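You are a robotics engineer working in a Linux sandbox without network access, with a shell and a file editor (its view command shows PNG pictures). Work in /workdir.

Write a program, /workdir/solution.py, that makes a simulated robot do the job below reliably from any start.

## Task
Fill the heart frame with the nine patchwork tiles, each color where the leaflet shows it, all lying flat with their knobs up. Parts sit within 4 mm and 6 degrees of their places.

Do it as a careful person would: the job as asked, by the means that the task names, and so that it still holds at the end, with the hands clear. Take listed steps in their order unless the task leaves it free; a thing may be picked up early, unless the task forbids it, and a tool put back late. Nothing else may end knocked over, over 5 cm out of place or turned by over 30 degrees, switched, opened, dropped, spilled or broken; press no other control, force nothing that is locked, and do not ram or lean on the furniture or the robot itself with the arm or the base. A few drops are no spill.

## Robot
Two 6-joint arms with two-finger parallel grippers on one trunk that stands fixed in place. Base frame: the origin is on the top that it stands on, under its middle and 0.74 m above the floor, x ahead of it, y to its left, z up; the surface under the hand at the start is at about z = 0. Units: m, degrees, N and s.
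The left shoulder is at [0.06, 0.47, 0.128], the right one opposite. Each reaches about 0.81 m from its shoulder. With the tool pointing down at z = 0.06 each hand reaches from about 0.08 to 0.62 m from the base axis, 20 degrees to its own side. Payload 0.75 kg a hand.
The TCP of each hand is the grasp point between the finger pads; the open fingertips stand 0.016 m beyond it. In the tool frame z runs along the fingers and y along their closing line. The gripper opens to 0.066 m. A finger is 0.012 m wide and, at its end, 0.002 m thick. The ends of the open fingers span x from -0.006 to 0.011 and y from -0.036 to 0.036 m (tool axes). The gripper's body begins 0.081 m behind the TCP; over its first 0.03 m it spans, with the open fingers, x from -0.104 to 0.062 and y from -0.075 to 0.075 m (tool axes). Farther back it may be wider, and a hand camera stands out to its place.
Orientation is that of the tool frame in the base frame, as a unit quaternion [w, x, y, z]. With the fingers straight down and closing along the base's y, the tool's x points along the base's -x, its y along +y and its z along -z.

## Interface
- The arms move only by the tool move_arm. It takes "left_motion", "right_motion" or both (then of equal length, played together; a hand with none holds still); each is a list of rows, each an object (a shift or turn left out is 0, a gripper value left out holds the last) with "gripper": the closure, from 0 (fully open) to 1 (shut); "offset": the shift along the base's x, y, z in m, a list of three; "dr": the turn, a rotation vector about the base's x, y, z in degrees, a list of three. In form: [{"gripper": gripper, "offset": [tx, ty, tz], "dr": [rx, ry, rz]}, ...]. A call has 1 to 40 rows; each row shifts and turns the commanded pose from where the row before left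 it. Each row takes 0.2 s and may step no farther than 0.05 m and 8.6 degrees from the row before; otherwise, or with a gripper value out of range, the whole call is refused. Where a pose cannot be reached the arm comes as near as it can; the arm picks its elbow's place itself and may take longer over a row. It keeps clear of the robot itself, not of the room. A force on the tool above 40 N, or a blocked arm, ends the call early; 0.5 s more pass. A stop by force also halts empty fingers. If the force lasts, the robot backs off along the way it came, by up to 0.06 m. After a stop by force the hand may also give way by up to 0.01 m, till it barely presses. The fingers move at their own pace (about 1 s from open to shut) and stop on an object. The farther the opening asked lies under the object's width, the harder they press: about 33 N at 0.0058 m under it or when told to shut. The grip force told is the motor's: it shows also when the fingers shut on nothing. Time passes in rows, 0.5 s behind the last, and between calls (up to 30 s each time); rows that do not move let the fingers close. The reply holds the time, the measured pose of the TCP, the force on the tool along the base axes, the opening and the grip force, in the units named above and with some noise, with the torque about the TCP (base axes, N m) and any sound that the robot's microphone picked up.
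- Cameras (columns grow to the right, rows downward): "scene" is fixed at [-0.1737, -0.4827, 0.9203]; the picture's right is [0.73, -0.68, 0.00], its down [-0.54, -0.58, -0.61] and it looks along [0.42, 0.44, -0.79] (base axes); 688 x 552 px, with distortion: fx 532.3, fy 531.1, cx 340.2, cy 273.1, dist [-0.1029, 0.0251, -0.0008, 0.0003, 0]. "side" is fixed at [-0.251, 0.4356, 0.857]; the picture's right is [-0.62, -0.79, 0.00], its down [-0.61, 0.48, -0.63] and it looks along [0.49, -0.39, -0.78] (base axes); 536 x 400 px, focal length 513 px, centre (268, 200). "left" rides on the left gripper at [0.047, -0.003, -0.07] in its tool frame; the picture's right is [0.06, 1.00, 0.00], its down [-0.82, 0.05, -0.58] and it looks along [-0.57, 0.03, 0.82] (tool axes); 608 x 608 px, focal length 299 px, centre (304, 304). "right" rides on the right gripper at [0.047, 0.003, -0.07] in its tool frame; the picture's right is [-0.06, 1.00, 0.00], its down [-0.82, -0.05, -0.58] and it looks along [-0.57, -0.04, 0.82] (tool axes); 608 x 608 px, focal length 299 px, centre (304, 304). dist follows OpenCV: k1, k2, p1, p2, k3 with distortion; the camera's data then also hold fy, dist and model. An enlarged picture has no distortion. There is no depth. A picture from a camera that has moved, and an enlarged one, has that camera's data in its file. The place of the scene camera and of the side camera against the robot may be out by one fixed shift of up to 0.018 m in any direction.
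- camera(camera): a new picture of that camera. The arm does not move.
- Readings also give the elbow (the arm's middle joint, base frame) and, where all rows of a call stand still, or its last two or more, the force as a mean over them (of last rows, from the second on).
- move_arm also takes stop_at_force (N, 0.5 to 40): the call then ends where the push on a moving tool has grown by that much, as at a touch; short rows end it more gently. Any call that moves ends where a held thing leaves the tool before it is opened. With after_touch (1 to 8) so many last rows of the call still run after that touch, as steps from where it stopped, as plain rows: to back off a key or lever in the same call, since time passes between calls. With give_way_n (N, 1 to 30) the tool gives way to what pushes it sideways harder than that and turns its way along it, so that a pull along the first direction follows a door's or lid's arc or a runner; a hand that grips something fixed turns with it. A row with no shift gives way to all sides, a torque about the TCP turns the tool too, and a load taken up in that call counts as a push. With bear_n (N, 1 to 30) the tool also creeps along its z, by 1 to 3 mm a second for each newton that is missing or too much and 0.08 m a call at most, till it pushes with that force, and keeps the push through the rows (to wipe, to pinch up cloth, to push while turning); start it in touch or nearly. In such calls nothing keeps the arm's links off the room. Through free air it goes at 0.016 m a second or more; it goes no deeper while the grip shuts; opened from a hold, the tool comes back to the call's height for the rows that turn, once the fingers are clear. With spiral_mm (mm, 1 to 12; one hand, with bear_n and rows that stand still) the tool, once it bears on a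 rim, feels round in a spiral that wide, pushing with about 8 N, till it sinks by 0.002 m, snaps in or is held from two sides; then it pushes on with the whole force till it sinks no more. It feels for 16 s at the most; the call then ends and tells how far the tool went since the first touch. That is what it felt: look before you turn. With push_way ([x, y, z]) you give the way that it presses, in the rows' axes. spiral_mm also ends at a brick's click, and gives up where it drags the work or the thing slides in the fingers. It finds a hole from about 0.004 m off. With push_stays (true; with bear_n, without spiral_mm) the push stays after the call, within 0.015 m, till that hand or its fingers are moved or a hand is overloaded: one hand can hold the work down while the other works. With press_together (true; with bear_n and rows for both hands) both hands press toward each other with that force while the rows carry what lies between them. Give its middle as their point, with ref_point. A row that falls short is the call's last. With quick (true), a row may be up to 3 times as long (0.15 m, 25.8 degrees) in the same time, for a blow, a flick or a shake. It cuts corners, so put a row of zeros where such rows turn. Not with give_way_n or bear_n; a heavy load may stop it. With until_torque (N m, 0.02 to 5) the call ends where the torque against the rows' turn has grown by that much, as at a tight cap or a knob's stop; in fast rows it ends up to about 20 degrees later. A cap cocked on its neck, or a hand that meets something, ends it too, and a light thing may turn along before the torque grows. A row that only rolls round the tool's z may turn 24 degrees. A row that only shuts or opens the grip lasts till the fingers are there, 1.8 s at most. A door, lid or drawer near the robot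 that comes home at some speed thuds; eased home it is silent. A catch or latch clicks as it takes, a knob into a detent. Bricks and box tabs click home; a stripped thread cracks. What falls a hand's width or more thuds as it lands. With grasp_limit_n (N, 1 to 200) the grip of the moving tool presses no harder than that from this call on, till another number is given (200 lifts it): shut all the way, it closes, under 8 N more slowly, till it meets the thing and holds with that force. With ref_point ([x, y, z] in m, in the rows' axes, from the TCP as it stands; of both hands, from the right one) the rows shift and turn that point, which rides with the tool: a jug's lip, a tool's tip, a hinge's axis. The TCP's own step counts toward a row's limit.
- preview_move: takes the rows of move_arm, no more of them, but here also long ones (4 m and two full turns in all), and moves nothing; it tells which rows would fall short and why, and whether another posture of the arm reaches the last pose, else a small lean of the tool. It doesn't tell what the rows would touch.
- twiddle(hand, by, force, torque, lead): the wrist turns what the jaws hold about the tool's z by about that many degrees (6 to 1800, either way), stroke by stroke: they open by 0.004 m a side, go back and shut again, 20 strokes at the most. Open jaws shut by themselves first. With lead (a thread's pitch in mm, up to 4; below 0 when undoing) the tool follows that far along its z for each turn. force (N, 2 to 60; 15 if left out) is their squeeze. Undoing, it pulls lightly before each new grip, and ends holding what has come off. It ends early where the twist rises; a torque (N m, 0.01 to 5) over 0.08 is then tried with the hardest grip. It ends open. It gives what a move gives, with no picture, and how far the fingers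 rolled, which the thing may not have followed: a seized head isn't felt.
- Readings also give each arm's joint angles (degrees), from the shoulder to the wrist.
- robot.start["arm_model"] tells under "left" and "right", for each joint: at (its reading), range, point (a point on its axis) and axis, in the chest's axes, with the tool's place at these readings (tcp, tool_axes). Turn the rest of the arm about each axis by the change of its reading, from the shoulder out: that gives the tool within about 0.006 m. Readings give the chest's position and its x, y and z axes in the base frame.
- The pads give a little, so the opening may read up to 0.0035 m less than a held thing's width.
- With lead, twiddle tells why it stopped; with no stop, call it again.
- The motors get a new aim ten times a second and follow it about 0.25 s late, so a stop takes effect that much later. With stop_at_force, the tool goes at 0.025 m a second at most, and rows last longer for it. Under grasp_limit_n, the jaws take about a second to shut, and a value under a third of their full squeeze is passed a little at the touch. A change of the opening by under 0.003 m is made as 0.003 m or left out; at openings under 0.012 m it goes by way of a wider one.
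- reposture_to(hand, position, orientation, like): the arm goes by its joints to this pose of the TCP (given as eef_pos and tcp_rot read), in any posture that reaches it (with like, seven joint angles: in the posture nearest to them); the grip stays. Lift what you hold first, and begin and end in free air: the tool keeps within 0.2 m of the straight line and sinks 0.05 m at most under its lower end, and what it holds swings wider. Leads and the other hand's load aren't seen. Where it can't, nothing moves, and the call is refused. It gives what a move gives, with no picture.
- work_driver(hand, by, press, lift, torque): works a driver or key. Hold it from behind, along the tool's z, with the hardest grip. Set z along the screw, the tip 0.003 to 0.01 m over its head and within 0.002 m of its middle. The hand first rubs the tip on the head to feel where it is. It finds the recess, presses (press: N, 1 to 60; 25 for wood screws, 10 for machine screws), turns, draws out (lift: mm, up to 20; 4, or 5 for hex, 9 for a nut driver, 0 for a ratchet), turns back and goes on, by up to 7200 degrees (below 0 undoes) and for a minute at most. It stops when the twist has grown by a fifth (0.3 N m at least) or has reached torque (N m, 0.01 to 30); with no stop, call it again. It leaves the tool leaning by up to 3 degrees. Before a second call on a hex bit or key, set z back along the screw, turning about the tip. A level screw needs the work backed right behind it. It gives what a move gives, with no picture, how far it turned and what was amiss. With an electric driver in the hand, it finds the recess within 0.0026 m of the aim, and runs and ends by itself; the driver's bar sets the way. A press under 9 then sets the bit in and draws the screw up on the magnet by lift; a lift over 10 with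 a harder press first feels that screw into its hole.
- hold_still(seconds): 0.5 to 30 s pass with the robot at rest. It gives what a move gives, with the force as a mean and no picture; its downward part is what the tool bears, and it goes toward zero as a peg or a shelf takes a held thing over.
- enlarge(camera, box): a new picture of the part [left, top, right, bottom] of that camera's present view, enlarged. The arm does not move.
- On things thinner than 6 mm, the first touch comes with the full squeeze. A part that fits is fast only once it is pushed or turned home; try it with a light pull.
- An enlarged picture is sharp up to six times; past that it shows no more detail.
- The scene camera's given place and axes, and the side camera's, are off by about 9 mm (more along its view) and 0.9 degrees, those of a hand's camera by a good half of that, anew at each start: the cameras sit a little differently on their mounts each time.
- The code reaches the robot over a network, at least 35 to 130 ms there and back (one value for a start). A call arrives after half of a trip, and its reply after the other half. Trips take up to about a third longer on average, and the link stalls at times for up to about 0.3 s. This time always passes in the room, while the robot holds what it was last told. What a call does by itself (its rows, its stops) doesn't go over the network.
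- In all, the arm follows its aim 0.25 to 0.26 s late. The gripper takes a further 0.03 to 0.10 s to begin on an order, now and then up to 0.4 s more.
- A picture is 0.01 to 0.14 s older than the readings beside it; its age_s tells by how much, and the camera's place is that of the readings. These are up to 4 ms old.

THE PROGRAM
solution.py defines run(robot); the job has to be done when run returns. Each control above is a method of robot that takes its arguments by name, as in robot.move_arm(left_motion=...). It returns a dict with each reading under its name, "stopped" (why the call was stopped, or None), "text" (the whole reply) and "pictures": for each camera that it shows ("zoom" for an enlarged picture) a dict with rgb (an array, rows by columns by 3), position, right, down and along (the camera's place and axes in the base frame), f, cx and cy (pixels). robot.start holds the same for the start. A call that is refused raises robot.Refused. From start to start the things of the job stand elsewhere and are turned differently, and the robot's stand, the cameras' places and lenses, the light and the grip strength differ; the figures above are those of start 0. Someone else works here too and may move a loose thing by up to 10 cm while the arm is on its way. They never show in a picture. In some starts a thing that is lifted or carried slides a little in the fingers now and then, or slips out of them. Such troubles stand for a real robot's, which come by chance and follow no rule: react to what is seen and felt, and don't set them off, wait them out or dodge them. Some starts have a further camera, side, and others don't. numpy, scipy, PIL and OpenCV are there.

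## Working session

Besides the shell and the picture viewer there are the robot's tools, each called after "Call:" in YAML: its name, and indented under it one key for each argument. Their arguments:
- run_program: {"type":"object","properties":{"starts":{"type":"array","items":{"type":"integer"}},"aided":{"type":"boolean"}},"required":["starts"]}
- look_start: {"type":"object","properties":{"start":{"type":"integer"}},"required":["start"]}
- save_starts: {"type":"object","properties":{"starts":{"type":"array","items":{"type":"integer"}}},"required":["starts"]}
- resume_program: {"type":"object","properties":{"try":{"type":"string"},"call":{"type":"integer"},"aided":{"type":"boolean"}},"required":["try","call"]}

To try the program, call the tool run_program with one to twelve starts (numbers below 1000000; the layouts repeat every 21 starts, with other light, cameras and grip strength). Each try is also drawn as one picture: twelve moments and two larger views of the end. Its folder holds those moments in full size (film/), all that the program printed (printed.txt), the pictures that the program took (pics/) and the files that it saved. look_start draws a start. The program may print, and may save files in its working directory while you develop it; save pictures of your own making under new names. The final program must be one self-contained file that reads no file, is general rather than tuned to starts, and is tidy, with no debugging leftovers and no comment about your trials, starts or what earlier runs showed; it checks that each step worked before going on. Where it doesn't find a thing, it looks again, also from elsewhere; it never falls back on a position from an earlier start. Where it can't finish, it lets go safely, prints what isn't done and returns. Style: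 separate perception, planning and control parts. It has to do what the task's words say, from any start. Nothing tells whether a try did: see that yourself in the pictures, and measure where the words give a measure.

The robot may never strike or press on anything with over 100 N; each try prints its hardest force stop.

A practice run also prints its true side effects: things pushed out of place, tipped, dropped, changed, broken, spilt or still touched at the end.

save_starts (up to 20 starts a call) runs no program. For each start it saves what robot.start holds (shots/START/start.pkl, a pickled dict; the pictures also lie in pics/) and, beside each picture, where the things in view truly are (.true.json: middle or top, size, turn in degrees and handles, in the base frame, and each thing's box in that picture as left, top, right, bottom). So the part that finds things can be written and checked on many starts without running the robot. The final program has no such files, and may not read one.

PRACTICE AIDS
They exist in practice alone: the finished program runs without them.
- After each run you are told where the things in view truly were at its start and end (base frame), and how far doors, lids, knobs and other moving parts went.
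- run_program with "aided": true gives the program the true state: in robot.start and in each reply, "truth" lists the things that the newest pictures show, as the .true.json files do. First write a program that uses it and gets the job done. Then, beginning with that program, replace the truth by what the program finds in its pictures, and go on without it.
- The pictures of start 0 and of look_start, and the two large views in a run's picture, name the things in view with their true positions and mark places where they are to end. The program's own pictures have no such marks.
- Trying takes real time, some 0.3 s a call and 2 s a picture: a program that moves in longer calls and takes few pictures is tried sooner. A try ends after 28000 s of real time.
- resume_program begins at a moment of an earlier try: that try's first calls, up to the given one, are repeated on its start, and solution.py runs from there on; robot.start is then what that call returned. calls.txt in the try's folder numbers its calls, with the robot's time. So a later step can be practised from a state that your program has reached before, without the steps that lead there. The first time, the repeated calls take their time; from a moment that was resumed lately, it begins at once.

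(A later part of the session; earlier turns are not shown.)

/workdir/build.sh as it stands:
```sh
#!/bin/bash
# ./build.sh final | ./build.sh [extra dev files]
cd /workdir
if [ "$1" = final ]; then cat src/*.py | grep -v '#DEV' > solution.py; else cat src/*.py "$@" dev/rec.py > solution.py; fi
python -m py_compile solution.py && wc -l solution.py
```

```bash
cd /workdir && cat src/c_eyes.py src/d_plan.py
```

```text
# ======================================================================================
# Perception 4: keeping the belief in step with the pictures
# ======================================================================================

MODELS = {FRAME: FrameModel(), **{tile: TileModel(tile_shape(tile)) for tile in TILES}}


class Eyes:
    def __init__(self, belief):
        self.belief = belief
        self.balance = {}
        self.seated = set()
        self.ground = np.full(WORK_AREA.shape[:2], np.nan)

    def accept(self, data, side, opening):
        """Makes a picture ready for use; the fingers in it show how the camera is seated."""
        belief = self.belief
        picture = Picture(data, side, opening)
        belief.note_reading(side, picture.camera @ inverse(belief.seats[side]))
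        if side not in self.seated and opening > FULL_OPENING - MM:
            view, change = belief.view(side, side)
            fit = fit_outline(picture, FingersModel(FULL_OPENING), view, belief.uncertainty(change))
            self.last=fit #DEV
            if fit.seen > 0.7 and fit.match > 0.9:
                belief.absorb(change, fit.information, fit.pull)
                self.seated.add(side)
        picture.cover_fingers(inverse(belief.seat(side)))
        return picture

    def _hider(self, side, name):
        """A test for which points of a thing are hidden, or seen at too flat an angle."""
        belief = self.belief
        camera = belief.camera(side)
        others = {other: inverse(belief.pose(other)) @ camera
                  for other in [FRAME, *TILES] if other != name and belief.knows(other)}

        def hidden(view, points):
            result = unit(inverse(view)[:3, 3] - points)[:, 2] < np.sin(26 * DEG)
            if name in TILES:
                beside = np.linalg.norm(points[:, :2], axis=1) > KNOB_RADIUS + MM
                result |= beside & pierces(KNOB, 0, KNOB_HEIGHT, points, inverse(view)[:3, 3])
            for other, into in others.items():
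                local, eye = apply(into @ view, points), into[:3, 3]
                if other == FRAME:
                    result |= behind_rim(local, eye)
                elif np.linalg.norm(local, axis=1).min() < 0.2:
                    result |= pierces(tile_shape(other), -TILE_THICKNESS, 0, local, eye)
                    result |= pierces(KNOB, 0, KNOB_HEIGHT, local, eye)
            return result

        return hidden

    def track(self, picture, name, jump=None, least_seen=0.15, least_match=0.75):
        """Refines a known thing's pose; jump is the covariance of a sudden shift that it may
        have had. True if it is there, False if not, None if too little of its place shows."""
        view, change = self.belief.view(picture.side, name)
        still, hidden = self.belief.uncertainty(change), self._hider(picture.side, name)
        fit, jumped = fit_outline(picture, MODELS[name], view, still, hidden), False
        fit.motion=None if fit.pull is None else picture.motion; ratio=0 #DEV
        if jump is not None:
            free = fit_outline(picture, MODELS[name], view, still + jump, hidden)
            free.motion=None if free.pull is None else picture.motion; ratio=free.support/max(fit.support,0.01) #DEV
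            if free.support > 1.08 * fit.support:
                fit, jumped = free, True
        self.last=fit; fit.ratio=ratio; fit.jumped=jumped; fit.maha=0 if fit.pull is None else np.sqrt(fit.motion@np.linalg.solve(still,fit.motion)); picture.__dict__.setdefault('fits',[]).append((name,fit,view)); fit.ok=None #DEV
        if fit.seen < least_seen:
            return None
        fit.ok=False #DEV
        if fit.match < least_match or not self._colour_agrees(picture.side, name, fit.colour):
            return False
        if jumped:
            self.belief.loosen(name, jump)
        self.belief.absorb(change, fit.information, fit.pull)
        fit.ok=True #DEV
        return True

    def _colour_agrees(self, side, name, colour):
        if side not in self.balance:
            return True
        return colour_misfit(colour * self.balance[side], name if name in TILES else "brown") < 5

    def top_view(self, picture, height, slant=50 * DEG):
        """The picture as seen from above, sorted by colour; None before the board was seen."""
        top = TopView(picture, self.belief.camera(picture.side), height, slant)
        if picture.side not in self.balance:
            board = top.board_colour()
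            if board is None:
                return None
            self.balance[picture.side] = BOARD_COLOUR / board
        top.classify(self.balance[picture.side])
        return top

    def map_ground(self, picture):
        """Notes the height of the bare board and the bare table where the picture shows them."""
        top = self.top_view(picture, BOARD_THICKNESS)
        if top:
            for colour, height in (("board", BOARD_THICKNESS), ("wood", 0.0)):
                self.ground[top.crop][top.valid & (top.shares[colour] > 0.6)] = height

    def _suppose(self, picture, name, guess, deviation):
        """Enters a thing at a guessed pose, tied to the line of sight that it was seen on."""
        self.belief.introduce(name, guess, deviation)
        view, change = self.belief.view(picture.side, name)
        sight = unit(inverse(view)[:3, 3])
        information = np.zeros((6, 6))
        information[:3, :3] = (np.eye(3) - np.outer(sight, sight)) / (3 * MM)**2
        information[5, 5] = (deviation[5] / 2)**-2
        self.belief.absorb(change, information, np.zeros(6))

    def _confirm(self, picture, name, guess, deviation, least_seen):
        """Believes a thing to be at a guessed pose if its whole outline fits there."""
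        before = self.belief.snapshot()
        self._suppose(picture, name, guess, deviation)
        if (self.track(picture, name, least_seen, least_match=0.88)
                and (name == FRAME or self._is_whole_tile(picture, name))):
            return True
        self.belief.restore(before)
        return False

    def _is_whole_tile(self, picture, tile):
        """Whether the tile's colour fills the fitted outline and ends there, and whether
        there is a knob on it that belongs to no other tile."""
        belief, shape = self.belief, tile_shape(tile)
        view, place = belief.view(picture.side, tile)[0], belief.pose(tile)

        def coloured(points, *colours):
            shares = colour_shares(picture.colours(picture.project(apply(view, points)))
                                   * self.balance[picture.side])
            return sum(shares.get(colour, 0) for colour in colours) > 0.4

        face = MODELS[tile].face
        shown = picture.shows(picture.project(apply(view, face))) & ~self._hider(picture.side, tile)(view, face)
        filled = (coloured(face, tile, TWINS.get(tile)) & shown).sum() / max(shown.sum(), 1)
        beyond = at_height(shape.edge + 3 * MM * shape.edge_normals, 0)
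        spilt = (coloured(beyond, tile, TWINS.get(tile))
                 & coloured(beyond - TILE_THICKNESS * UP, tile, TWINS.get(tile)))
        if belief.knows(FRAME):
            spilt &= rim_distance(apply(belief.pose(tile, FRAME), beyond)) > 2 * MM
        knob = coloured(at_height(KNOB.corners / 2, KNOB_HEIGHT), "wood", "shade", "cream").mean()
        alone = all(np.linalg.norm((belief.pose(other) - place)[:3, 3]) > 2 * KNOB_RADIUS
                    for other in TILES if other != tile and belief.knows(other))
        self.whole=(filled,spilt.mean(),knob); self.__dict__.setdefault('wholes',[]).append((tile,self.whole,self.last.match,self.last.maha,self.belief.pose(tile))) #DEV
        return filled > 0.75 and spilt.mean() < (0.15 if tile in TWINS else 0.35) and knob > 0.3 and alone

    def find_frame(self, picture):
        top = self.top_view(picture, BOARD_THICKNESS + FRAME_HEIGHT)
        guesses = top.candidates("brown", rim_distance, 2 * LOBE + RIM_OUTER,
                                 np.arange(0, 360, 5) * DEG, 0.3) if top else []
        return any(self._confirm(picture, FRAME, guess, spread(40, 2, 1, 9), 0.5) for guess in guesses)

    def find_tiles(self, picture, tiles):
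        """Searches the picture for these tiles; returns those that it found."""
        top = self.top_view(picture, BOARD_THICKNESS + TILE_THICKNESS) if tiles else None
        found = []
        for tile in tiles if top else []:
            shape = tile_shape(tile)
            angles = np.arange(0, 360 / SYMMETRY.get(TILES[tile], 1), 7.5) * DEG
            guesses = top.candidates(tile, shape.distance, shape.radius, angles, 0.5)
            if any(self._confirm(picture, tile, self._on_support(picture.side, guess),
                                 spread(40, 5, tilt, 16), 0.8)
                   for guess in guesses for tilt in (7, 22)):
                found.append(tile)
        return found

    def read_leaflet(self, picture):
        """Finds the leaflet by its foot and returns the tile for each slot, or None."""
        def foot(points):
            beside = np.maximum(-points[..., 0], np.abs(points[..., 1]) - LEAFLET_WIDTH / 2)
            return np.where(points[..., 0] > 12 * MM, np.inf, beside)

        top = self.top_view(picture, 0, slant=68 * DEG)
        guesses = top.candidates("white", foot, LEAFLET_WIDTH / 2,
                                 np.arange(-45, 45, 1.5) * DEG, 0.5) if top else []
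        for guess in guesses:
            view = inverse(self.belief.camera(picture.side)) @ guess
            layout = read_colours(picture, view, self.balance[picture.side])
            if layout:
                self._suppose(picture, LEAFLET, guess, spread(40, 1, 1, 5))
                return layout
        return None

    def _on_support(self, side, guess):
        """Raises a guess along its line of sight if that line meets the frame."""
        if not self.belief.knows(FRAME):
            return guess
        frame = self.belief.pose(FRAME)
        sight = self.belief.camera(side)[:3, 3] - guess[:3, 3]
        raised = shifted(guess, sight * (frame[2, 3] + 4 * MM - guess[2, 3]) / sight[2])
        return raised if heart_distance(apply(inverse(frame), raised[:3, 3])) < RIM_OUTER else guess


# ======================================================================================
# Planning: where a hand can go, how it takes a tile, and where the tile goes in
# ======================================================================================

GRIP_HEIGHT = 10.5 * MM
LOOSE_OPENING = 36 * MM
TIGHT_OPENING = 27 * MM
TRAVEL_HEIGHT = 115 * MM
CLEAR_SIGHT = unit(np.array([-0.2, 0.0, 1.0]))
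RELAY_COST = 2.5

LEANS, YAWS = (grid.ravel() * DEG for grid in np.meshgrid(
    [0, 4, -4, 8, -8, 12, -12, 17, -17, 23, -23, 30, -30], np.arange(0, 360, 10)))
# Tool poses in a tile's axes: the pads lie along the knob, turned and leaning in all ways.
GRASPS = np.array([pose(GRIP_HEIGHT * UP, turn(UP * yaw) @ turn([0, lean, 0]) @ FINGERS_DOWN)
                   @ pose(-PAD_MIDDLE) for lean, yaw in zip(LEANS, YAWS)])
HAND_HULL = np.array([*product(np.linspace(-115, 65, 5), (-75, -25, 25, 75), (-81, -120)),
                      *product((-25, 25), (-70, 70), (-50,)),
                      *product((70,), (-25, 25), (-60,))]) * MM


def finger_hull(opening):
    return np.array([(x * MM, sign * (opening / 2 + y * MM), z * MM) for sign in (1, -1)
                     for x, y, z in ((-4, 2, 16), (6, 2, 16), (-11, 10, -3), (10, 10, -3), (0, 10, -3))])


def apply_each(poses, points):
    return points @ poses[:, :3, :3].transpose(0, 2, 1) + poses[:, None, :3, 3]


def shortfall(value, wanted, least):
    """A cost: nothing from the wanted value up, one at the least, and endless below that."""
    return np.where(value < least, np.inf, (np.maximum(wanted - value, 0) / (wanted - least))**2)


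def gap_between(shape, other, other_pose):
    """The gap between two tiles that lie in a plane; other_pose is in the first one's axes."""
    def beyond(a, b, b_pose):
        return (apply(b_pose, at_height(b.core, 0))[:, :2] @ a.normals.T - a.offsets).min(0).max()

    return max(beyond(shape, other, other_pose), beyond(other, shape, inverse(other_pose))) - TILE_CORNER


class Move:
    """One carry of a tile, to a pose in the frame or to a resting place on the way there."""

    def __init__(self, cost, side, grasp, target, into_frame):
        self.cost, self.side, self.grasp = cost, side, grasp
        self.target, self.into_frame = target, into_frame


class Planner:
    def __init__(self, belief, ground):
        self.belief, self.ground = belief, ground
        self.random = np.random.default_rng(0)

    def _as_read(self, side, place):
        """Turns true tool poses near a place into the poses that the arm will read."""
        tool = self.within_reach(side, pose(place, FINGERS_DOWN), np.eye(4))
        return self.belief.reading_for(side, tool) @ inverse(tool)

    def _outward_lean(self, side, place, angle):
        return turn(angle * unit(np.cross(place - self.belief.linkages[side].shoulder, UP)))

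    def within_reach(self, side, tool, as_read):
        """Leans a tool away from the shoulder as far as the arm needs to get there."""
        linkage = self.belief.linkages[side]
        for _ in range(60):
            angles = linkage.angles(as_read @ tool)
            if min(angles[2] - linkage.limits[2, 0], linkage.limits[4, 1] - angles[4]) > 6 * DEG:
                break
            tool = pose(tool[:3, 3], self._outward_lean(side, tool[:3, 3], DEG) @ tool[:3, :3])
        return tool

    def _room_around(self, points):
        """Distance from the trunk, the arms' bases and the leaflet."""
        posts = [np.zeros(3)] + [linkage.shoulder for linkage in self.belief.linkages.values()]
        room = np.min([np.linalg.norm((points - post)[..., :2], axis=-1) for post in posts], axis=0) - 0.055
        if self.belief.knows(LEAFLET):
            x, y, z = np.moveaxis(apply(inverse(self.belief.pose(LEAFLET)), points), -1, 0)
            before = z * LEAFLET_SLOPE[0] - x * LEAFLET_SLOPE[2]
            above = z - LEAFLET_LENGTH * LEAFLET_SLOPE[2]
            room = np.minimum(room, np.max([before, above, np.abs(y) - LEAFLET_WIDTH / 2], axis=0))
            room = np.minimum(room, LEAFLET_LENGTH * LEAFLET_SLOPE[0] + 0.03 - x)
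        return room

    def _room_among(self, points, tile, knobs_only=False):
        """Distance from the frame and from the tiles other than this one."""
        local = apply(inverse(self.belief.pose(FRAME)), points)
        room = np.maximum(np.abs(heart_distance(local) - RIM_OUTER / 2) - RIM_OUTER / 2
                          if knobs_only else heart_distance(local) - RIM_OUTER, 4 * local[..., 2])
        for other in TILES:
            if other != tile and self.belief.knows(other):
                local = apply(inverse(self.belief.pose(other)), points)
                room = np.minimum(room, np.maximum(KNOB.distance(local), local[..., 2] - KNOB_HEIGHT)
                                  if knobs_only else tile_shape(other).distance(local))
        return room

    def strain(self, side, tools):
        """A cost for each tool pose that grows near the joints' ends and near obstacles."""
        linkage = self.belief.linkages[side]
        read = pose(30 * MM * UP) @ self._as_read(side, tools[:, :3, 3].mean(0)) @ tools
        hull = apply_each(tools, HAND_HULL)
        return (shortfall(linkage.leeway(linkage.angles(read)), 22 * DEG, 6 * DEG).sum(1)
                + 3 * shortfall(self._room_around(hull).min(1), 50 * MM, 5 * MM)
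                + shortfall(hull[..., 2].min(1), 80 * MM, 45 * MM))

    def _grasp_costs(self, side, tile, tile_pose, grasps):
        tools = tile_pose @ grasps
        room = self._room_among(apply_each(tools, finger_hull(TIGHT_OPENING)), tile, knobs_only=True)
        return self.strain(side, tools) + 3 * shortfall(room.min(1), 9 * MM, -3 * MM)

    def opening_for(self, tile, tool):
        room = self._room_among(apply(tool, finger_hull(LOOSE_OPENING)), tile, knobs_only=True)
        return LOOSE_OPENING if room.min() > 6 * MM else TIGHT_OPENING

    def _resting_places(self, tile):
        """Free, level places for a tile, those first that both arms reach most easily."""
        radius = tile_shape(tile).radius
        heights = np.full(self.ground.shape, np.nan)
        for height, support in ((0.0, radius + 6 * MM), (BOARD_THICKNESS, 22 * MM)):
            disc = np.float32(np.linalg.norm(grid_points(support, CELL), axis=-1) < support)
            share = cv2.filter2D(np.float32(self.ground == height), -1, disc / disc.sum())
            heights[share > 0.96] = height
        places = (WORK_AREA + (heights[..., None] + TILE_THICKNESS) * UP)[::3, ::3].reshape(-1, 3)
        places = places[np.isfinite(places[:, 2])]
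        places = places[(self._room_among(places, tile) > radius + 10 * MM)
                        & (self._room_around(places) > radius + 30 * MM)]
        stretch = np.max([np.linalg.norm(places - linkage.shoulder, axis=1)
                          for linkage in self.belief.linkages.values()], axis=0)
        chosen = []
        for place in places[np.argsort(stretch)]:
            if len(chosen) < 8 and all(np.linalg.norm(place - other) > 35 * MM for other in chosen):
                chosen.append(place)
        return [flat_pose(*place, yaw * DEG) for place in chosen for yaw in range(0, 360, 45)]

    def next_move(self, tile, slot, whim=0.0, put_down=False):
        """The cheapest way to bring a lying or held tile on toward its slot, or None.
        Whim adds chance to the choice, so that a new attempt goes another way."""
        belief = self.belief
        frame, holder = belief.pose(FRAME), belief.carrier[tile]
        leaning = (LEANS / (10 * DEG))**2

        def to_slot(side, grasps):
            return [(self._grasp_costs(side, tile, frame @ target, grasps), target) for target in slot.poses()]

        if holder in SIDES:
            takes = {holder: (inverse(belief.local[tile])[None], np.zeros(1))}
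        else:
            takes = {side: (GRASPS, self._grasp_costs(side, tile, belief.pose(tile), GRASPS) + leaning
                            + whim * self.random.random(len(GRASPS))) for side in SIDES}
        moves = []

        def consider(side, costs, target, into_frame):
            grasps, taking = takes[side]
            best = np.argmin(taking + costs)
            moves.append(Move((taking + costs)[best], side, grasps[best], target, into_frame))

        for side in () if put_down else takes:
            for costs, target in to_slot(side, takes[side][0]):
                consider(side, costs, target, True)
        if not moves or min(move.cost for move in moves) > RELAY_COST:
            finish = {side: leaning + np.min([costs for costs, _ in to_slot(side, GRASPS)], axis=0)
                      for side in SIDES}
            last = min(SIDES, key=lambda side: finish[side].min())
            for rest in self._resting_places(tile):
                onward = (self._grasp_costs(last, tile, rest, GRASPS) + finish[last]).min()
                onward = RELAY_COST + (min(onward, 20) if holder in SIDES else onward)
                for side, (grasps, taking) in takes.items():
                    if np.isfinite(taking.min() + onward):
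                        consider(side, self._grasp_costs(side, tile, rest, grasps) + onward, rest, False)
        return min((move for move in moves if np.isfinite(move.cost)),
                   key=lambda move: move.cost, default=None)

    def vantage(self, side, point, distance, roll=None):
        """A tool pose that shows a point from above, in the part of the picture that the
        fingers leave free, if possible with the wrist rolled so; None if there is none."""
        linkage = self.belief.linkages[side]
        if roll is None:
            roll = linkage.angles(self.belief.read[side])[5]
        back = pose(-self.belief.seat(side)[:3, 3] - distance * CLEAR_SIGHT)
        tools = np.array([pose(point, self._outward_lean(side, point, lean * DEG)
                               @ turn(UP * yaw * DEG) @ FINGERS_DOWN) @ back
                          for lean in range(-12, 42, 6) for yaw in range(0, 360, 15)])
        slant = np.arccos(-tools[:, 2, :3] @ CLEAR_SIGHT)
        costs = (self.strain(side, tools) + (slant / (20 * DEG))**2
                 + np.abs(linkage.angles(tools)[:, 5] - roll) / (60 * DEG))
        return tools[costs.argmin()] if np.isfinite(costs.min()) else None

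    def nearer_side(self, point):
        return min(SIDES, key=lambda side: np.linalg.norm(point - self.belief.linkages[side].shoulder))

    def parked(self, side):
        shoulder = self.belief.linkages[side].shoulder
        return pose(shoulder * [1, 0.85, 0] + [0.24, 0, 0.2], FINGERS_DOWN)

    def _glide(self, side, a, b):
        """Tool poses along a straight line, turning the way that the wrist allows."""
        linkage = self.belief.linkages[side]
        first, last = linkage.angles(a), linkage.angles(b)
        swing = abs((last - first) @ [1, 0, 0, 0, 0, -1]) + np.arccos(min(a[:3, 2] @ b[:3, 2], 1))
        count = int(max(np.linalg.norm(b[:3, 3] - a[:3, 3]) / (30 * MM), swing / (8 * DEG))) + 1
        return [pose(a[:3, 3] + share * (b - a)[:3, 3], linkage.tool(first + share * (last - first))[:3, :3])
                for share in np.arange(1, count + 1) / count]

    def route(self, side, goal):
        """Read tool poses that lead to a true pose: up, across above all knobs, and down.
        Where the hand would pass too near something, it turns over open ground instead."""
        as_read = self._as_read(side, goal[:3, 3])
        start = self.belief.read[side]
        end = self.belief.reading_for(side, self.within_reach(side, goal, as_read))
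        high = [shifted(read, UP * max(TRAVEL_HEIGHT - true[2, 3], 0))
                for read, true in ((start, self.belief.pose(side)), (end, goal))]
        hub = self.parked(side)[:3, 3] * [0.95, 0.6, 0] + UP * max(high[0][2, 3], high[1][2, 3])
        routes = []
        for detour in ([], [pose(hub, tool[:3, :3]) for tool in high]):
            stops = [start, high[0], *detour, high[1], end]
            stops[1:-1] = [self.within_reach(side, stop, np.eye(4)) for stop in stops[1:-1]]
            tools = np.array([tool for a, b in zip(stops, stops[1:]) for tool in self._glide(side, a, b)])
            room = self._room_around(apply_each(inverse(as_read) @ tools, HAND_HULL)).min()
            routes.append((min(room, 30 * MM) - 2 * MM * len(detour), tools))
        return max(routes, key=lambda route: route[0])[1]

    def gaps(self, tile, place):
        """The gaps to the rim and to each tile in the frame, for a level pose in frame axes."""
        shape = tile_shape(tile)
        outline = apply(place, at_height(shape.core, 0))
        gaps = {FRAME: RIM_INNER - TILE_CORNER - heart_distance(outline).max()}
        for other in self.belief.riders(FRAME):
            if other != tile:
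                gaps[other] = gap_between(shape, tile_shape(other), inverse(place) @ self.belief.local[other])
        return gaps

    def entry(self, tile, target):
        """The pose near the target at which the tile has the most room to go down."""
        def moved(step):
            return target @ flat_pose(step[0] * MM, step[1] * MM, 0, step[2] * DEG)

        def tightness(step):
            gaps = np.array(list(self.gaps(tile, moved(step)).values()))
            return np.exp(-gaps / (0.6 * MM)).sum() + step**2 @ [0.015, 0.015, 0.05]

        simplex = np.vstack([np.zeros(3), np.eye(3)])
        return moved(minimize(tightness, np.zeros(3), method="Nelder-Mead",
                              options={"initial_simplex": simplex, "xatol": 0.02, "fatol": 0.001}).x)
```

```bash
cd /workdir && cat src/e_arm.py src/f_job.py
```

```text
# ======================================================================================
# Control 1: moving one soft, sticky arm
# ======================================================================================

class Setback(Exception):
    """A step did not work as planned."""


class Arm:
    """Moves a tool to true poses. The joints stick, so a precise approach first shakes them
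    free with a fading sway and then comes straight down; what lag remains is learnt."""

    SWAY = np.array([0.6, 1.7, -1.5, 0.7, 1.0, 0.8]) * DEG
    ROWS_PER_CALL = 40

    def __init__(self, robot, side, belief):
        self.robot, self.side, self.belief = robot, side, belief
        self.linkage = belief.linkages[side]
        self.opening = robot.start[side + "_grip_width"]
        self.command = belief.read[side].copy()
        if np.linalg.norm(turn_vector(self.command[:3, :3] @ FINGERS_DOWN)) < 4 * DEG:
            self.command[:3, :3] = FINGERS_DOWN
        self.lag = np.zeros(6)
        self.arrivals = 0

    @property
    def tool(self):
        return self.belief.pose(self.side)

    def _angles(self, tool):
        """The joint angles that the arm reads when its tool has that true pose."""
        return self.linkage.angles(self.belief.reading_for(self.side, tool))

    def _present_lag(self):
        return self.linkage.angles(self.belief.read[self.side]) - self.linkage.angles(self.command)

    def _send(self, rows):
        try:
            reply = self.robot.move_arm(**{self.side + "_motion": rows})
        except self.robot.Refused as refusal:
            raise Setback(f"a move was refused: {refusal}") from refusal
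        self.opening = reply[self.side + "_grip_width"]
        self.reply = reply #DEV
        for side in SIDES:
            self.belief.note_reading(side, read_tool(reply, side))
        return reply

    def _play(self, path):
        """Runs through a list of joint angles and lets the arm come to rest."""
        poses = [self.command]
        for angles in path:
            last, goal = poses[-1], self.linkage.tool(angles)
            step = pose_motion(inverse(last) @ goal)
            count = int(max(np.linalg.norm(step[:3]) / 0.045, np.linalg.norm(step[3:]) / (8.4 * DEG))) + 1
            poses += [blend(last, goal, (k + 1) / count) for k in range(count)]
        poses += poses[-1:] * 2
        for first in range(0, len(poses) - 1, self.ROWS_PER_CALL):
            part = poses[first:first + self.ROWS_PER_CALL + 1]
            reply = self._send([{"offset": (b[:3, 3] - a[:3, 3]).tolist(),
                                 "dr": (turn_vector(b[:3, :3] @ a[:3, :3].T) / DEG).tolist()}
                                for a, b in zip(part, part[1:])])
            self.command = part[-1]
            if reply["stopped"] or "short" in reply["text"]:
                read = self.linkage.angles(self.belief.read[self.side])
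                self.command = self.linkage.tool(read - self.lag)
                raise Setback(reply["stopped"] or "a move fell short")

    def grip(self, opening):
        self._send([{"gripper": 1 - opening / FULL_OPENING}, {}])

    def travel(self, route):
        self.arrivals = 0
        self._play(self.linkage.angles(route) - self.lag)

    def arrive(self, goal):
        """Comes to a pose in free air from just above it, as exactly as the joints allow."""
        top, end = (self._angles(shifted(goal, height * UP)) - self.lag for height in (18 * MM, 0))
        sway = [top + self.SWAY * (1 - k / 15) * np.cos(k * np.pi / 2) for k in range(-1, 16)]
        self._play(sway + list(np.linspace(top, end, 4)[1:]))
        self.arrivals += 1
        self.lag += (self._present_lag() - self.lag) / min(self.arrivals, 2.5)

    def shift(self, offset):
        """Moves on from the present command, slowly, by an offset in the room's axes."""
        now = self.linkage.angles(self.command)
        end = self._angles(shifted(self.tool, offset)) - self._present_lag()
        self._play(np.linspace(now, end, int(np.linalg.norm(offset) / (6 * MM)) + 2)[1:])

    def rub(self, goal, radius, twist):
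        """Circles round a pose and closes in on it, so that a held thing feels its way there."""
        fades = np.r_[np.linspace(0.5, 1, 6), np.linspace(1, 0.25, 18), 0]
        path = []
        for k, fade in enumerate(fades):
            phase = k * np.pi / 3
            place = goal[:3, 3] + fade * radius * np.array([np.cos(phase), np.sin(phase), 0])
            axes = turn(UP * fade * twist * np.cos(1.5 * phase)) @ goal[:3, :3]
            path.append(self._angles(pose(place, axes)) - self.lag)
        self._play(path)


# ======================================================================================
# Control 2: the job, step by step
# ======================================================================================

LOOKOUTS = [(0.33, -0.29), (0.31, -0.01), (0.33, 0.29), (0.17, 0.24), (0.17, -0.24),
            (0.48, 0.33), (0.48, -0.33), (0.24, 0.01), (0.13, -0.1), (0.13, 0.1),
            (0.42, -0.12), (0.42, 0.12), (0.36, -0.5), (0.36, 0.5), (0.58, -0.4), (0.58, 0.4)]
LEAFLET_VIEWS = [(0.30, -0.06, 0.24, 42), (0.30, 0.06, 0.24, 42), (0.26, -0.16, 0.28, 38),
                 (0.26, 0.16, 0.28, 38), (0.22, -0.08, 0.30, 30), (0.36, -0.12, 0.22, 50)]
NUDGED = np.diag(spread(1.0, 0.02, 0.02, 1.0)**2)
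PUSHED = np.diag(spread(6, 1.5, 4, 6)**2)
FRAME_PUSHED = np.diag(spread(5, 0.1, 0.1, 2)**2)
SLID = np.diag(np.r_[np.array([2, 0.3, 2.5]) * MM, np.array([0.7, 6, 7]) * DEG]**2)
LIES_FLAT = spread(100, 0.05, 0.05, 100)
HOVER = TILE_THICKNESS + 6 * MM
PRESS = 7 * MM


class Job:
    def __init__(self, robot):
        self.robot = robot
        self.belief = Belief(robot.start, {side: Linkage(robot.start, side) for side in SIDES})
        self.eyes = Eyes(self.belief)
        self.planner = Planner(self.belief, self.eyes.ground)
        self.arms = {side: Arm(robot, side, self.belief) for side in SIDES}
        self.slots = {}
        self.frame_lost = True
        self.parked = set()

    # ---- moving and looking ----

    def park(self, side):
        if side not in self.parked:
            self.arms[side].travel(self.planner.route(side, self.planner.parked(side)))
            self.parked.add(side)

    def go(self, side, tool):
        self.park(SIDES[side == "left"])
        self.parked.discard(side)
        self.arms[side].travel(self.planner.route(side, tool))

    def held(self, side):
        return next(iter(self.belief.riders(side)), None)

    def look(self, side, tile=None):
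        """Takes a picture and checks on the held tile, the frame, and the tiles in view.
        Things that are not at their places are given up as lost."""
        belief, eyes = self.belief, self.eyes
        data = self.robot.camera(camera=side)["pictures"][side]
        picture = eyes.accept(data, side, self.arms[side].opening)
        dbg_snap(self, side, tile) #DEV
        try: #DEV
          return self._look(side, tile, picture) #DEV
        finally: dbg_picture(self, picture) #DEV
    def _look(self, side, tile, picture): #DEV
        belief, eyes = self.belief, self.eyes #DEV
        held = self.held(side)
        if held:
            about_pads = adjoint(inverse(belief.local[held]) @ pose(PAD_MIDDLE))
            if not any(eyes.track(picture, held, scale * about_pads @ SLID @ about_pads.T, least_match=0.8)
                       for scale in (1, 6)):
                raise Setback(f"the {held} tile doesn't sit right in the fingers")
        if not self.frame_lost:
            there = eyes.track(picture, FRAME, least_seen=0.1)
            if there is False and not eyes.track(picture, FRAME, FRAME_PUSHED, 0.2, 0.85):
                self.frame_lost = True
        if tile and not eyes.track(picture, tile, PUSHED, 0.3, 0.85):
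            belief.forget(tile)
        for other in belief.riders(None) + ([] if self.frame_lost else belief.riders(FRAME)):
            if other != tile:
                eyes.track(picture, other, least_seen=0.3 if belief.carrier[other] else 0.6, least_match=0.85)
        return picture

    def look_over(self, side, point, distance, roll=None, tile=None):
        """Looks at a point from above and searches the picture for all that is missing."""
        tool = self.planner.vantage(side, point, distance, roll)
        if tool is None:
            return None
        self.go(side, tool)
        if not self.held(side) and self.arms[side].opening < FULL_OPENING - MM:
            self.arms[side].grip(FULL_OPENING)
        picture = self.look(side, tile)
        self.discover(picture)
        self.eyes.map_ground(picture)
        return picture

    def discover(self, picture):
        belief = self.belief
        if self.frame_lost and self.eyes.find_frame(picture):
            self.frame_lost = False
            dbg('found frame', belief.pose(FRAME)[:3,3]*1e3) #DEV
        for tile in self.eyes.find_tiles(picture, [tile for tile in TILES if not belief.knows(tile)]):
            dbg('found', tile, belief.pose(tile)[:3,3]*1e3, tilt_of(belief.pose(tile))/DEG) #DEV
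            if not self.frame_lost and heart_distance(belief.pose(tile, FRAME)[:3, 3]) < RIM_OUTER:
                belief.hand_over(tile, FRAME)

    def search(self, tiles):
        """Looks round, from more and more places, till the frame and these tiles are found."""
        for (distance, roll), (x, y) in product(((0.35, 0), (0.26, 80 * DEG)), LOOKOUTS):
            if not self.frame_lost and all(map(self.belief.knows, tiles)):
                break
            point = np.array([x, y, BOARD_THICKNESS])
            side = self.planner.nearer_side(point)
            waist = self.belief.linkages[side].angles(pose(point, FINGERS_DOWN))[0]
            self.look_over(side, point, distance, 0.6 * waist + roll)
        return not self.frame_lost and all(map(self.belief.knows, tiles))

    def read_leaflet(self):
        for x, y, z, lean in LEAFLET_VIEWS:
            side = self.planner.nearer_side(np.array([x, y, z]))
            self.go(side, pose((x, y, z), turn([0, -lean * DEG, 0]) @ FINGERS_DOWN))
            layout = self.eyes.read_leaflet(self.look(side))
            if layout:
                self.slots = dict(zip(layout, SLOTS))
                dbg('leaflet', layout, self.belief.pose(LEAFLET)[:3,3]*1e3) #DEV
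                return

    # ---- judging ----

    def rise_of(self, tile):
        """How far the tile's highest corner stands above that of a tile lying in the frame."""
        corners = apply(self.belief.pose(tile, FRAME), at_height(tile_shape(tile).corners, 0))
        return corners[:, 2].max() + POCKET_DEPTH - TILE_THICKNESS

    def is_home(self, tile):
        if not self.belief.knows(tile) or self.belief.carrier[tile] != FRAME:
            return False
        errors = [inverse(target) @ self.belief.local[tile] for target in self.slots[tile].poses()]
        return self.rise_of(tile) < 4 * MM and any(
            np.hypot(*error[:2, 3]) < 3.3 * MM and abs(yaw_of(error)) < 4 * DEG for error in errors)

    # ---- handling a tile ----

    def pick(self, tile, move):
        belief, arm = self.belief, self.arms[move.side]
        planned = belief.pose(tile)

        def above(height):
            return belief.pose(tile) @ shifted(move.grasp, height * UP)

        def miss():
            """Looks at the tile; returns where the pads are from their aim, in its axes."""
            picture = self.look(arm.side, tile)
            if not belief.knows(tile):
                self.discover(picture)
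                raise Setback(f"the {tile} tile is not where it was")
            return apply(belief.pose(arm.side, tile), PAD_MIDDLE) - GRIP_HEIGHT * UP

        self.go(arm.side, shifted(above(30 * MM), 50 * MM * UP))
        miss()
        if tilt_of(inverse(planned) @ belief.pose(tile)) > 8 * DEG:
            raise Setback(f"the {tile} tile lies at another slant than it seemed")
        arm.grip(self.planner.opening_for(tile, above(0)))
        for _ in range(4):
            arm.arrive(above(30 * MM))
            off = miss()
            dbg('  pick hover', off*1e3) #DEV
            if np.hypot(*off[:2]) < 1.8 * MM:
                break
        for _ in range(3):
            if off[2] > 2 * MM:
                arm.shift(-belief.pose(tile)[:3, :3] @ off)
                off = apply(belief.pose(arm.side, tile), PAD_MIDDLE) - GRIP_HEIGHT * UP
        off = miss()
        dbg('  pick down', off*1e3) #DEV
        if np.hypot(*off[:2]) > 4 * MM or off[2] > 6 * MM:
            raise Setback(f"the fingers did not get round the {tile} tile's knob")
        arm.grip(0.0)
        dbg('  grip', arm.opening*1e3) #DEV
        if not KNOB_RADIUS < arm.opening < 2 * KNOB_RADIUS + 2 * MM:
            raise Setback(f"the fingers missed the {tile} tile's knob")
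        if belief.carrier[tile] == FRAME:
            self.expect_nudges()
        belief.hand_over(tile, arm.side)
        belief.loosen(tile, np.diag(spread(1.5, 0.5, 2, 3)**2))
        arm.shift(30 * MM * UP)
        self.look(arm.side)
        dbg('  in hand', pose_motion(move.grasp @ belief.local[tile])*np.r_[[1e3]*3,[1/DEG]*3]) #DEV

    def expect_nudges(self):
        for tile in self.belief.riders(FRAME):
            self.belief.loosen(tile, NUDGED)
        self.belief.loosen(FRAME, NUDGED / 4)

    def tool_for(self, tile, place, within=None):
        """The tool pose that brings the held tile to a pose."""
        return self.belief.pose(within) @ place @ inverse(self.belief.local[tile])

    def let_go(self, arm, tile, carrier):
        self.belief.hand_over(tile, carrier)
        self.belief.loosen(tile, np.diag(spread(1, 2, 2.5, 1.5)**2))
        arm.grip(TIGHT_OPENING)
        arm.shift(45 * MM * UP)

    def put_down(self, tile, move):
        arm = self.arms[move.side]
        self.go(arm.side, self.tool_for(tile, shifted(move.target, 60 * MM * UP)))
        self.look(arm.side)
        arm.arrive(self.tool_for(tile, shifted(move.target, 15 * MM * UP)))
        for _ in range(3):
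            before = arm.tool[2, 3]
            drop = max(self.belief.pose(tile)[2, 3] - move.target[2, 3], 0) + PRESS
            arm.shift(-drop * UP)
            dbg('  put down', drop*1e3, (before-arm.tool[2,3])*1e3, self.belief.pose(tile)[:3,3]*1e3) #DEV
            if before - arm.tool[2, 3] < drop - 0.7 * PRESS:
                break
        self.let_go(arm, tile, None)

    def look_at_frame(self, side):
        self.look(side)
        if self.frame_lost:
            raise Setback("the frame is not where it was")

    def line_up(self, arm, tile, target):
        """Holds the tile just over its gap, so that it would go straight in."""
        belief, planner = self.belief, self.planner
        for attempt in range(7):
            entry = planner.entry(tile, target)
            arm.arrive(self.tool_for(tile, shifted(entry, (HOVER if arm.arrivals else 2 * HOVER) * UP), FRAME))
            self.look_at_frame(arm.side)
            now = belief.pose(tile, FRAME)
            best, room = (min(planner.gaps(tile, place).values()) for place in (entry, levelled(now, 0)))
            dbg('  hover', pose_motion(inverse(entry)@now)*np.r_[[1e3]*3,[1/DEG]*3], 'room', room*1e3, 'of', best*1e3, np.array(arm.reply[arm.side+'_ft_force'])) #DEV
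            if (room > min(best - (0.3 + 0.15 * attempt) * MM, 1.1 * MM) and tilt_of(now) < 1.5 * DEG
                    and np.hypot(*(now - entry)[:2, 3]) < 2 * MM and now[2, 3] < 1.6 * HOVER):
                break
        return entry

    def lower(self, arm, tile, entry, radius):
        """Lets the tile down into its gap, feeling round if it catches; tells if it went in."""
        def is_in():
            self.expect_nudges()
            self.look_at_frame(arm.side)
            dbg('  in?', pose_motion(inverse(entry)@self.belief.pose(tile, FRAME))*np.r_[[1e3]*3,[1/DEG]*3], 'rise', self.rise_of(tile)*1e3, np.array(arm.reply[arm.side+'_ft_force'])) #DEV
            return self.rise_of(tile) < 5 * MM

        for _ in range(2):
            if self.rise_of(tile) > 3.5 * MM:
                arm.shift(-self.rise_of(tile) * UP)
        if is_in():
            return True
        arm.rub(self.tool_for(tile, shifted(entry, 2 * MM * UP), FRAME), radius, 2 * DEG)
        return is_in()

    def settle(self, arm, tile, target):
        """Slides the tile up to its neighbours, to leave room for those still to come."""
        snug = shifted(target, self.slots[tile].snug)
        aim = shifted(snug, 3 * MM * UP)
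        for _ in range(3):
            arm.rub(self.tool_for(tile, aim, FRAME), 4.5 * MM, DEG)
            self.expect_nudges()
            self.look_at_frame(arm.side)
            now = self.belief.pose(tile, FRAME)
            off, twist = (snug - now)[:3, 3], yaw_of(inverse(now) @ snug)
            dbg('  settle', -off*1e3, -twist/DEG, 'rise', self.rise_of(tile)*1e3, np.array(arm.reply[arm.side+'_ft_force'])) #DEV
            if np.hypot(*off[:2]) < MM and abs(twist) < DEG and off[2] > -2.5 * MM:
                break
            aim = shifted(aim, off.clip(-3 * MM, 3 * MM)) @ flat_pose(0, 0, 0, twist)

    def insert(self, tile, move):
        arm = self.arms[move.side]
        self.go(arm.side, self.tool_for(tile, shifted(move.target, 55 * MM * UP), FRAME))
        self.look_at_frame(arm.side)
        for radius in (6 * MM, 8 * MM, 10 * MM):
            if self.lower(arm, tile, self.line_up(arm, tile, move.target), radius):
                break
            arm.shift(35 * MM * UP)
            self.look_at_frame(arm.side)
        else:
            raise Setback(f"the {tile} tile won't go into its gap")
        self.settle(arm, tile, move.target)
        self.let_go(arm, tile, FRAME)
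        self.inspect(arm.side, tile)

    def inspect(self, side, tile):
        """Looks at a tile that was laid into the frame, and at those round it."""
        belief = self.belief
        middle = (HEART_MIDDLE + belief.local[tile][:3, 3]) / 2
        self.look_over(side, apply(belief.pose(FRAME), middle), 0.23, tile=tile)
        if belief.knows(tile) and belief.carrier[tile] == FRAME and self.rise_of(tile) < 4 * MM:
            dbg('  rise', self.rise_of(tile)*1e3) #DEV
            belief.pin(tile, levelled(belief.local[tile], TILE_THICKNESS - POCKET_DEPTH), LIES_FLAT)
        dbg_state(self) #DEV

    def advance(self, tile, setbacks):
        """Does the next thing that brings a tile nearer its slot."""
        belief, slot = self.belief, self.slots[tile]
        if not self.search([tile]):
            raise Setback(f"the frame or the {tile} tile can't be found")
        if self.is_home(tile):
            return
        if belief.carrier[tile] not in SIDES:
            move = self.planner.next_move(tile, slot, whim=min(setbacks, 3))
            if move is None:
                belief.forget(tile)
                raise Setback(f"no hand can bring the {tile} tile to its place")
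            dbg('PICK', tile, move.side, move.cost, 'lean', np.arcsin(move.grasp[2,0])/DEG, move.into_frame, belief.pose(tile)[:3,3]*1e3, tilt_of(belief.pose(tile))/DEG) #DEV
            self.pick(tile, move)
        move = self.planner.next_move(tile, slot)
        if move is None:
            raise Setback(f"the hand can't bring the {tile} tile any farther")
        dbg(' CARRY', tile, move.cost, move.into_frame, move.target[:3,3]*1e3) #DEV
        (self.insert if move.into_frame else self.put_down)(tile, move)

    def recover(self):
        """Gets the hands into a known state after a setback."""
        for side, arm in self.arms.items():
            tile = self.held(side)
            if tile:
                arm.grip(0.0)
                if arm.opening < KNOB_RADIUS / 2:
                    self.belief.forget(tile)
            if not self.held(side) and arm.opening < TIGHT_OPENING - 3 * MM:
                arm.grip(TIGHT_OPENING)

    def fill(self):
        setbacks = dict.fromkeys(self.slots, 0)
        for _ in range(60):
            todo = [tile for tile in self.slots if not self.is_home(tile) and setbacks[tile] < 4]
            if not todo:
                break
            tile = self.held("left") or self.held("right") or todo[0]
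            if setbacks[tile] >= 4: break #DEV
            try:
                self.advance(tile, setbacks[tile])
            except Setback as setback:
                print("Setback:", setback)
                setbacks[tile] += 1
                self.recover()

    def run(self):
        self.search(TILES)
        self.read_leaflet()
        self.fill()
        for side in SIDES:
            self.park(side)
        print("Not done:", [tile for tile in self.slots if not self.is_home(tile)])


def run(robot):
    Job(robot).run()
```

```bash
cd /workdir && cat dev/rec.py dev/lg.sh dev/replay.py dev/t_refind.py dev/sh.py dev/lib.py dev/u.py; ls runs; df -h . | tail -1
```

```text
# ---- dev recorder ----
import pickle as _pk, time as _time
class _Rec:
    def __init__(s,robot):
        s._r=robot; s.Refused=robot.Refused; s.start=robot.start; s.log=[]; s.n=0; s.size=0; s.count=0
        s.log.append(('start',{},s._pack(robot.start)))
    def _pack(s,r):
        r=dict(r); ps={}
        for k,p in r.get('pictures',{}).items():
            p=dict(p); p['png']=cv2.imencode('.png',p.pop('rgb'))[1]; s.size+=len(p['png']); ps[k]=p
        r['pictures']=ps; return r
    def flush(s):
        _pk.dump(s.log,open('rec%02d.pkl'%s.n,'wb')); s.n+=1; s.log=[]; s.size=0
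    def __getattr__(s,name):
        def call(**kw):
            s.count+=1
            try: r=getattr(s._r,name)(**kw)
            except s.Refused as e:
                s.log.append((name,kw,{'refused':str(e)})); print('REFUSED',s.count,name,e); raise
            s.log.append((name,kw,s._pack(r)))
            if r.get('stopped'): print('STOPPED',s.count,r['stopped'])
            for k in r:
                if 'sound' in k or 'hear' in k or 'short' in k or 'reach' in k: dbg('NOTE',s.count,k,r[k])
            if s.size>25e6: s.flush()
            return r
        return call
_inner_run=run
_REC=[None]
_LOG=[None]
_print=print
def _w(*a):
    if _LOG[0] is None: _LOG[0]=open('log.txt','w')
    _print(*a,file=_LOG[0],flush=True)
def print(*a):
    _print(*a); _w('>>',*a)
def dbg(*a):
    _w('[%d]'%_REC[0].count,*[np.array2string(np.asarray(x),precision=1,suppress_small=True,max_line_width=200,floatmode='fixed') if isinstance(x,(np.ndarray,float,np.floating)) else x for x in a])
def dbg_picture(job,p):
    import os
    fits=getattr(p,'fits',[])
    dbg('    pic',' '.join('%s%s:%d/%d/%.0f%s'%('' if f.ok else '!',n[:3],f.seen*100,f.match*100,f.maha,('J%.2f' if f.jumped else 'j%.2f')%f.ratio if f.ratio>1.03 else '') for n,f,v in fits if f.ok is not None))
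    im=np.uint8(p.rgb.clip(0,255)).copy()
    cs,_=cv2.findContours(p.covered,cv2.RETR_EXTERNAL,cv2.CHAIN_APPROX_SIMPLE);cv2.drawContours(im,cs,-1,(0,100,255),1)
    for name,fit,view in fits:
        if fit.motion is None: continue
        now=view@motion_pose(fit.motion);e=MODELS[name].edges(inverse(now)[:3,3],p.focal)
        uv=p.project(apply(now,e.points));col=(0,255,0) if fit.ok else (255,0,255)
        for u in uv[p.shows(uv)&~job.eyes._hider(p.side,name)(now,e.points)]: im[int(round(u[1])),int(round(u[0]))]=col
    cv2.imwrite('ov%03d.jpg'%_REC[0].count,im[...,::-1],[1,90,cv2.IMWRITE_JPEG_SAMPLING_FACTOR,0x111111])
def dbg_snap(job,side,tile):
    d=dict(job.belief.__dict__);d.pop('linkages')
    _REC[0].log.append(('snap',{},_pk.loads(_pk.dumps(dict(n=_REC[0].count,belief=d,balance=job.eyes.balance,seated=job.eyes.seated,side=side,tile=tile,opening=job.arms[side].opening,lost=job.frame_lost)))))
def dbg_state(job):
    out=[]
    for t in job.belief.riders(FRAME):
        T=job.belief.local[t];S=min(job.slots[t].poses(),key=lambda S:abs(yaw_of(inverse(S)@T)))
        out.append('%s(%.1f %.1f %.1fd)'%(t[:3],*((T-S)[:2,3]*1e3),yaw_of(inverse(S)@T)/DEG))
    dbg('STATE',*out,job.belief.pose(FRAME)[:3,3]*1e3,yaw_of(job.belief.pose(FRAME))/DEG)
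def run(robot):
    r=_REC[0]=_Rec(robot); t0=_time.time(); c0=_time.process_time()
    try: _inner_run(r)
    except Exception as e:
        import traceback; print('CRASH',repr(e),[(f.name,f.lineno) for f in traceback.extract_tb(e.__traceback__)][1:])
    finally:
        r.flush(); print('wall %.0f cpu %.0f'%(_time.time()-t0,_time.process_time()-c0))
#!/bin/bash
# compact log view
grep -v -e ' pic ' -e 'pick hover' -e ' grip' -e 'pick down' -e 'in hand' -e CARRY -e ']   rise' /workdir/runs/$1/log.txt | sed 's/  */ /g' | cut -c1-${2:-150}
from lib import *
def looks(d):
    """yields (n, belief, eyes, picture, snap, truth) for each look of a recorded run"""
    L=loadrec('/workdir/runs/'+d);st=unpack(L[0][2]);links={k:Linkage(st,k) for k in SIDES}
    for i,(n,k,r) in enumerate(L):
        if n!='snap': continue
        def make(r=r,i=i):
            import copy
            B=Belief(st,links);B.__dict__.update(copy.deepcopy(r['belief']));E=Eyes(B);E.balance=dict(r['balance']);E.seated=set(SIDES)
            rep=L[i-1][2];p=E.accept(list(unpack(rep)['pictures'].values())[0],r['side'],r['opening'])
            return B,E,p,rep.get('truth')
        yield r,make
from replay import *
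for d in sys.argv[1:]:
  n=0;ok=0
  for r,make in looks(d):
    if r['opening']<0.06 or r['belief']['carrier'].get(r['tile'])!=FRAME: continue
    B,E,p,tr=make();side=r['side']
    E.track(p,FRAME);seen={};msg=''
    for t in B.riders(FRAME):
        res=E.track(p,t,PUSHED if t==r['tile'] else None,0.3,0.85);seen[t]=E.last.seen
        if res is False: m=E.last.match;res=E.track(p,t,PUSHED,0.3,0.85);msg+=' track %s %.2f->%.2f'%(t,m,E.last.match)
    T={t:B.pose(t) for t in seen};F=B.pose(FRAME);rise=apply(B.local[r['tile']],at_height(tile_shape(r['tile']).corners,0))[:,2].max()*1e3+.5
    for t in seen: B.forget(t)
    B.forget(FRAME)
    if not E.find_frame(p): msg+=' NOFRAME %.2f/%.2f'%(E.last.seen,E.last.match);B.introduce(FRAME,F,spread(1,1,1,1))
    E.wholes=[];p.fits=[];found=E.find_tiles(p,list(seen))
    for t in seen:
        if t in found:
            e=np.linalg.norm((B.pose(t)-T[t])[:3,3])*1e3
            if e>3: msg+=' err %s %.0f'%(t,e)
        elif seen[t]>0.85: msg+=' miss %s %s %s'%(t,[np.round(w[1],2) for w in E.wholes if w[0]==t][:1],['%.2f/%.2f'%(f.seen,f.match) for k,f,v in p.fits if k==t][:2])
    print(d[-7:],r['n'],'rise %.1f'%rise,msg) if msg or abs(rise)>1 else None
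import sys,cv2
from u import sheet
d=sys.argv[1];n=sys.argv[2:]
ims=[cv2.putText(cv2.imread(f'/workdir/runs/{d}/ov{int(k):03d}.jpg')[...,::-1].copy(),k,(5,20),0,0.7,(255,255,0),2)[:480] for k in n]
sheet(ims,'/workdir/tmp/a.png',3 if len(n)!=4 else 2,size=None if len(n)<=4 else 480)
import glob,sys,time
sys.path.insert(0,'/workdir/dev')
from u import loadrec,unpack,sheet
for _f in sorted(glob.glob('/workdir/src/*.py')): exec(compile(open(_f).read(),_f,'exec'))
def dbg(*a): print(*a)
DEFAULT=['scarlet','white','teal','brown','pink','cream','red','purple','green']
def truth_list(things):
    """(kind,size) -> pose of tile top / frame rim assuming flat"""
    out=[]
    for t in things:
        n=t['name'];c=np.array(t['centre']);H=flat_pose(*c,t['yaw']*DEG);A=flat_pose(0,0,0,45*DEG)
        if n=='heart frame': out.append((FRAME,H@pose((0,-0.10925+0.07*2**.5,0.0145))@A,t))
        elif 'tile' in n:
            kind=n.split()[0]
            for s,name in zip(SLOTS,DEFAULT):
                if s.kind!=kind: continue
                P=apply(A@s.pose,at_height(SHAPES[kind].core,0))[:,:2];size=P.max(0)-P.min(0)+0.002
                if abs(size-t['size'][:2]).max()>0.005: continue
                T=H@pose(np.r_[-(P.max(0)+P.min(0))/2,-0.006])@A@s.pose
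                out.append((name,T,t))
    return out
def truth_err(name,T,things):
    best=None
    for n,P,t in truth_list(things):
        if n==name:
            per=360/SYMMETRY.get(TILES.get(name),1)
            e=np.r_[(T[:3,3]-P[:3,3])*1e3,(yaw_of(inverse(P)@T)/DEG+per/2)%per-per/2,tilt_of(T)/DEG-t['tilt']]
            if best is None or np.abs(e).sum()<np.abs(best).sum(): best=e
    return best
def overlay(p,good_only=False):
    im=np.uint8(p.rgb.clip(0,255)).copy()
    cs,_=cv2.findContours(p.covered,cv2.RETR_EXTERNAL,cv2.CHAIN_APPROX_SIMPLE);cv2.drawContours(im,cs,-1,(0,100,255),1)
    for name,fit,view in getattr(p,'fits',[]):
        if fit.motion is None or (good_only and fit.match<0.7): continue
        now=view@motion_pose(fit.motion);e=MODELS[name].edges(inverse(now)[:3,3],p.focal)
        uv=p.project(apply(now,e.points));col=(0,255,0) if fit.match>0.7 else (255,0,255)
        for u in uv[p.shows(uv)]: im[int(round(u[1])),int(round(u[0]))]=col
        u=np.clip(uv.mean(0),20,540).astype(int);cv2.putText(im,'%s %.2f'%(name[:3],fit.match),(int(u[0]),int(u[1])),0,0.4,col,1)
    return im
import pickle,cv2,numpy as np
from PIL import Image
np.set_printoptions(precision=2,suppress=True,linewidth=170)
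def load(path):
    st,log=pickle.load(open(path,'rb'))
    for e in log:
        if e['kind']=='pic': e['pic']['rgb']=cv2.imdecode(e['pic']['jpg'],1)
    return st,log
def sheet(ims,path,cols=3,size=None):
    if size: ims=[cv2.resize(i,(size,size*i.shape[0]//i.shape[1]),interpolation=cv2.INTER_AREA) for i in ims]
    h=max(i.shape[0] for i in ims);w=max(i.shape[1] for i in ims)
    W=Image.new('RGB',(w*min(cols,len(ims)),h*((len(ims)+cols-1)//cols)))
    for i,m in enumerate(ims): W.paste(Image.fromarray(m),((i%cols)*w,(i//cols)*h))
    W.save(path)
import glob
def loadrec(d):
    L=[]
    for f in sorted(glob.glob(d+'/rec*.pkl')): L+=pickle.load(open(f,'rb'))
    return L
def unpack(r):
    r=dict(r); r['pictures']={k:dict(p,rgb=cv2.imdecode(p['png'],1)) for k,p in r.get('pictures',{}).items()}
    return r
002_start1
003_start0
004_start0
005_start0
006_start1
006_start10
006_start11
006_start12
006_start13
006_start15
006_start18
006_start2
006_start3
006_start4
006_start6
006_start8
007_start0
007_start1
007_start2
007_start3
008_start0
008_start1
008_start2
009_start0
010_start1
010_start11
010_start3
010_start6
/dev/vda        252G  2.5G   79G   3% /
```

```bash
cd /workdir && ./build.sh
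```

```text
1780 solution.py
```

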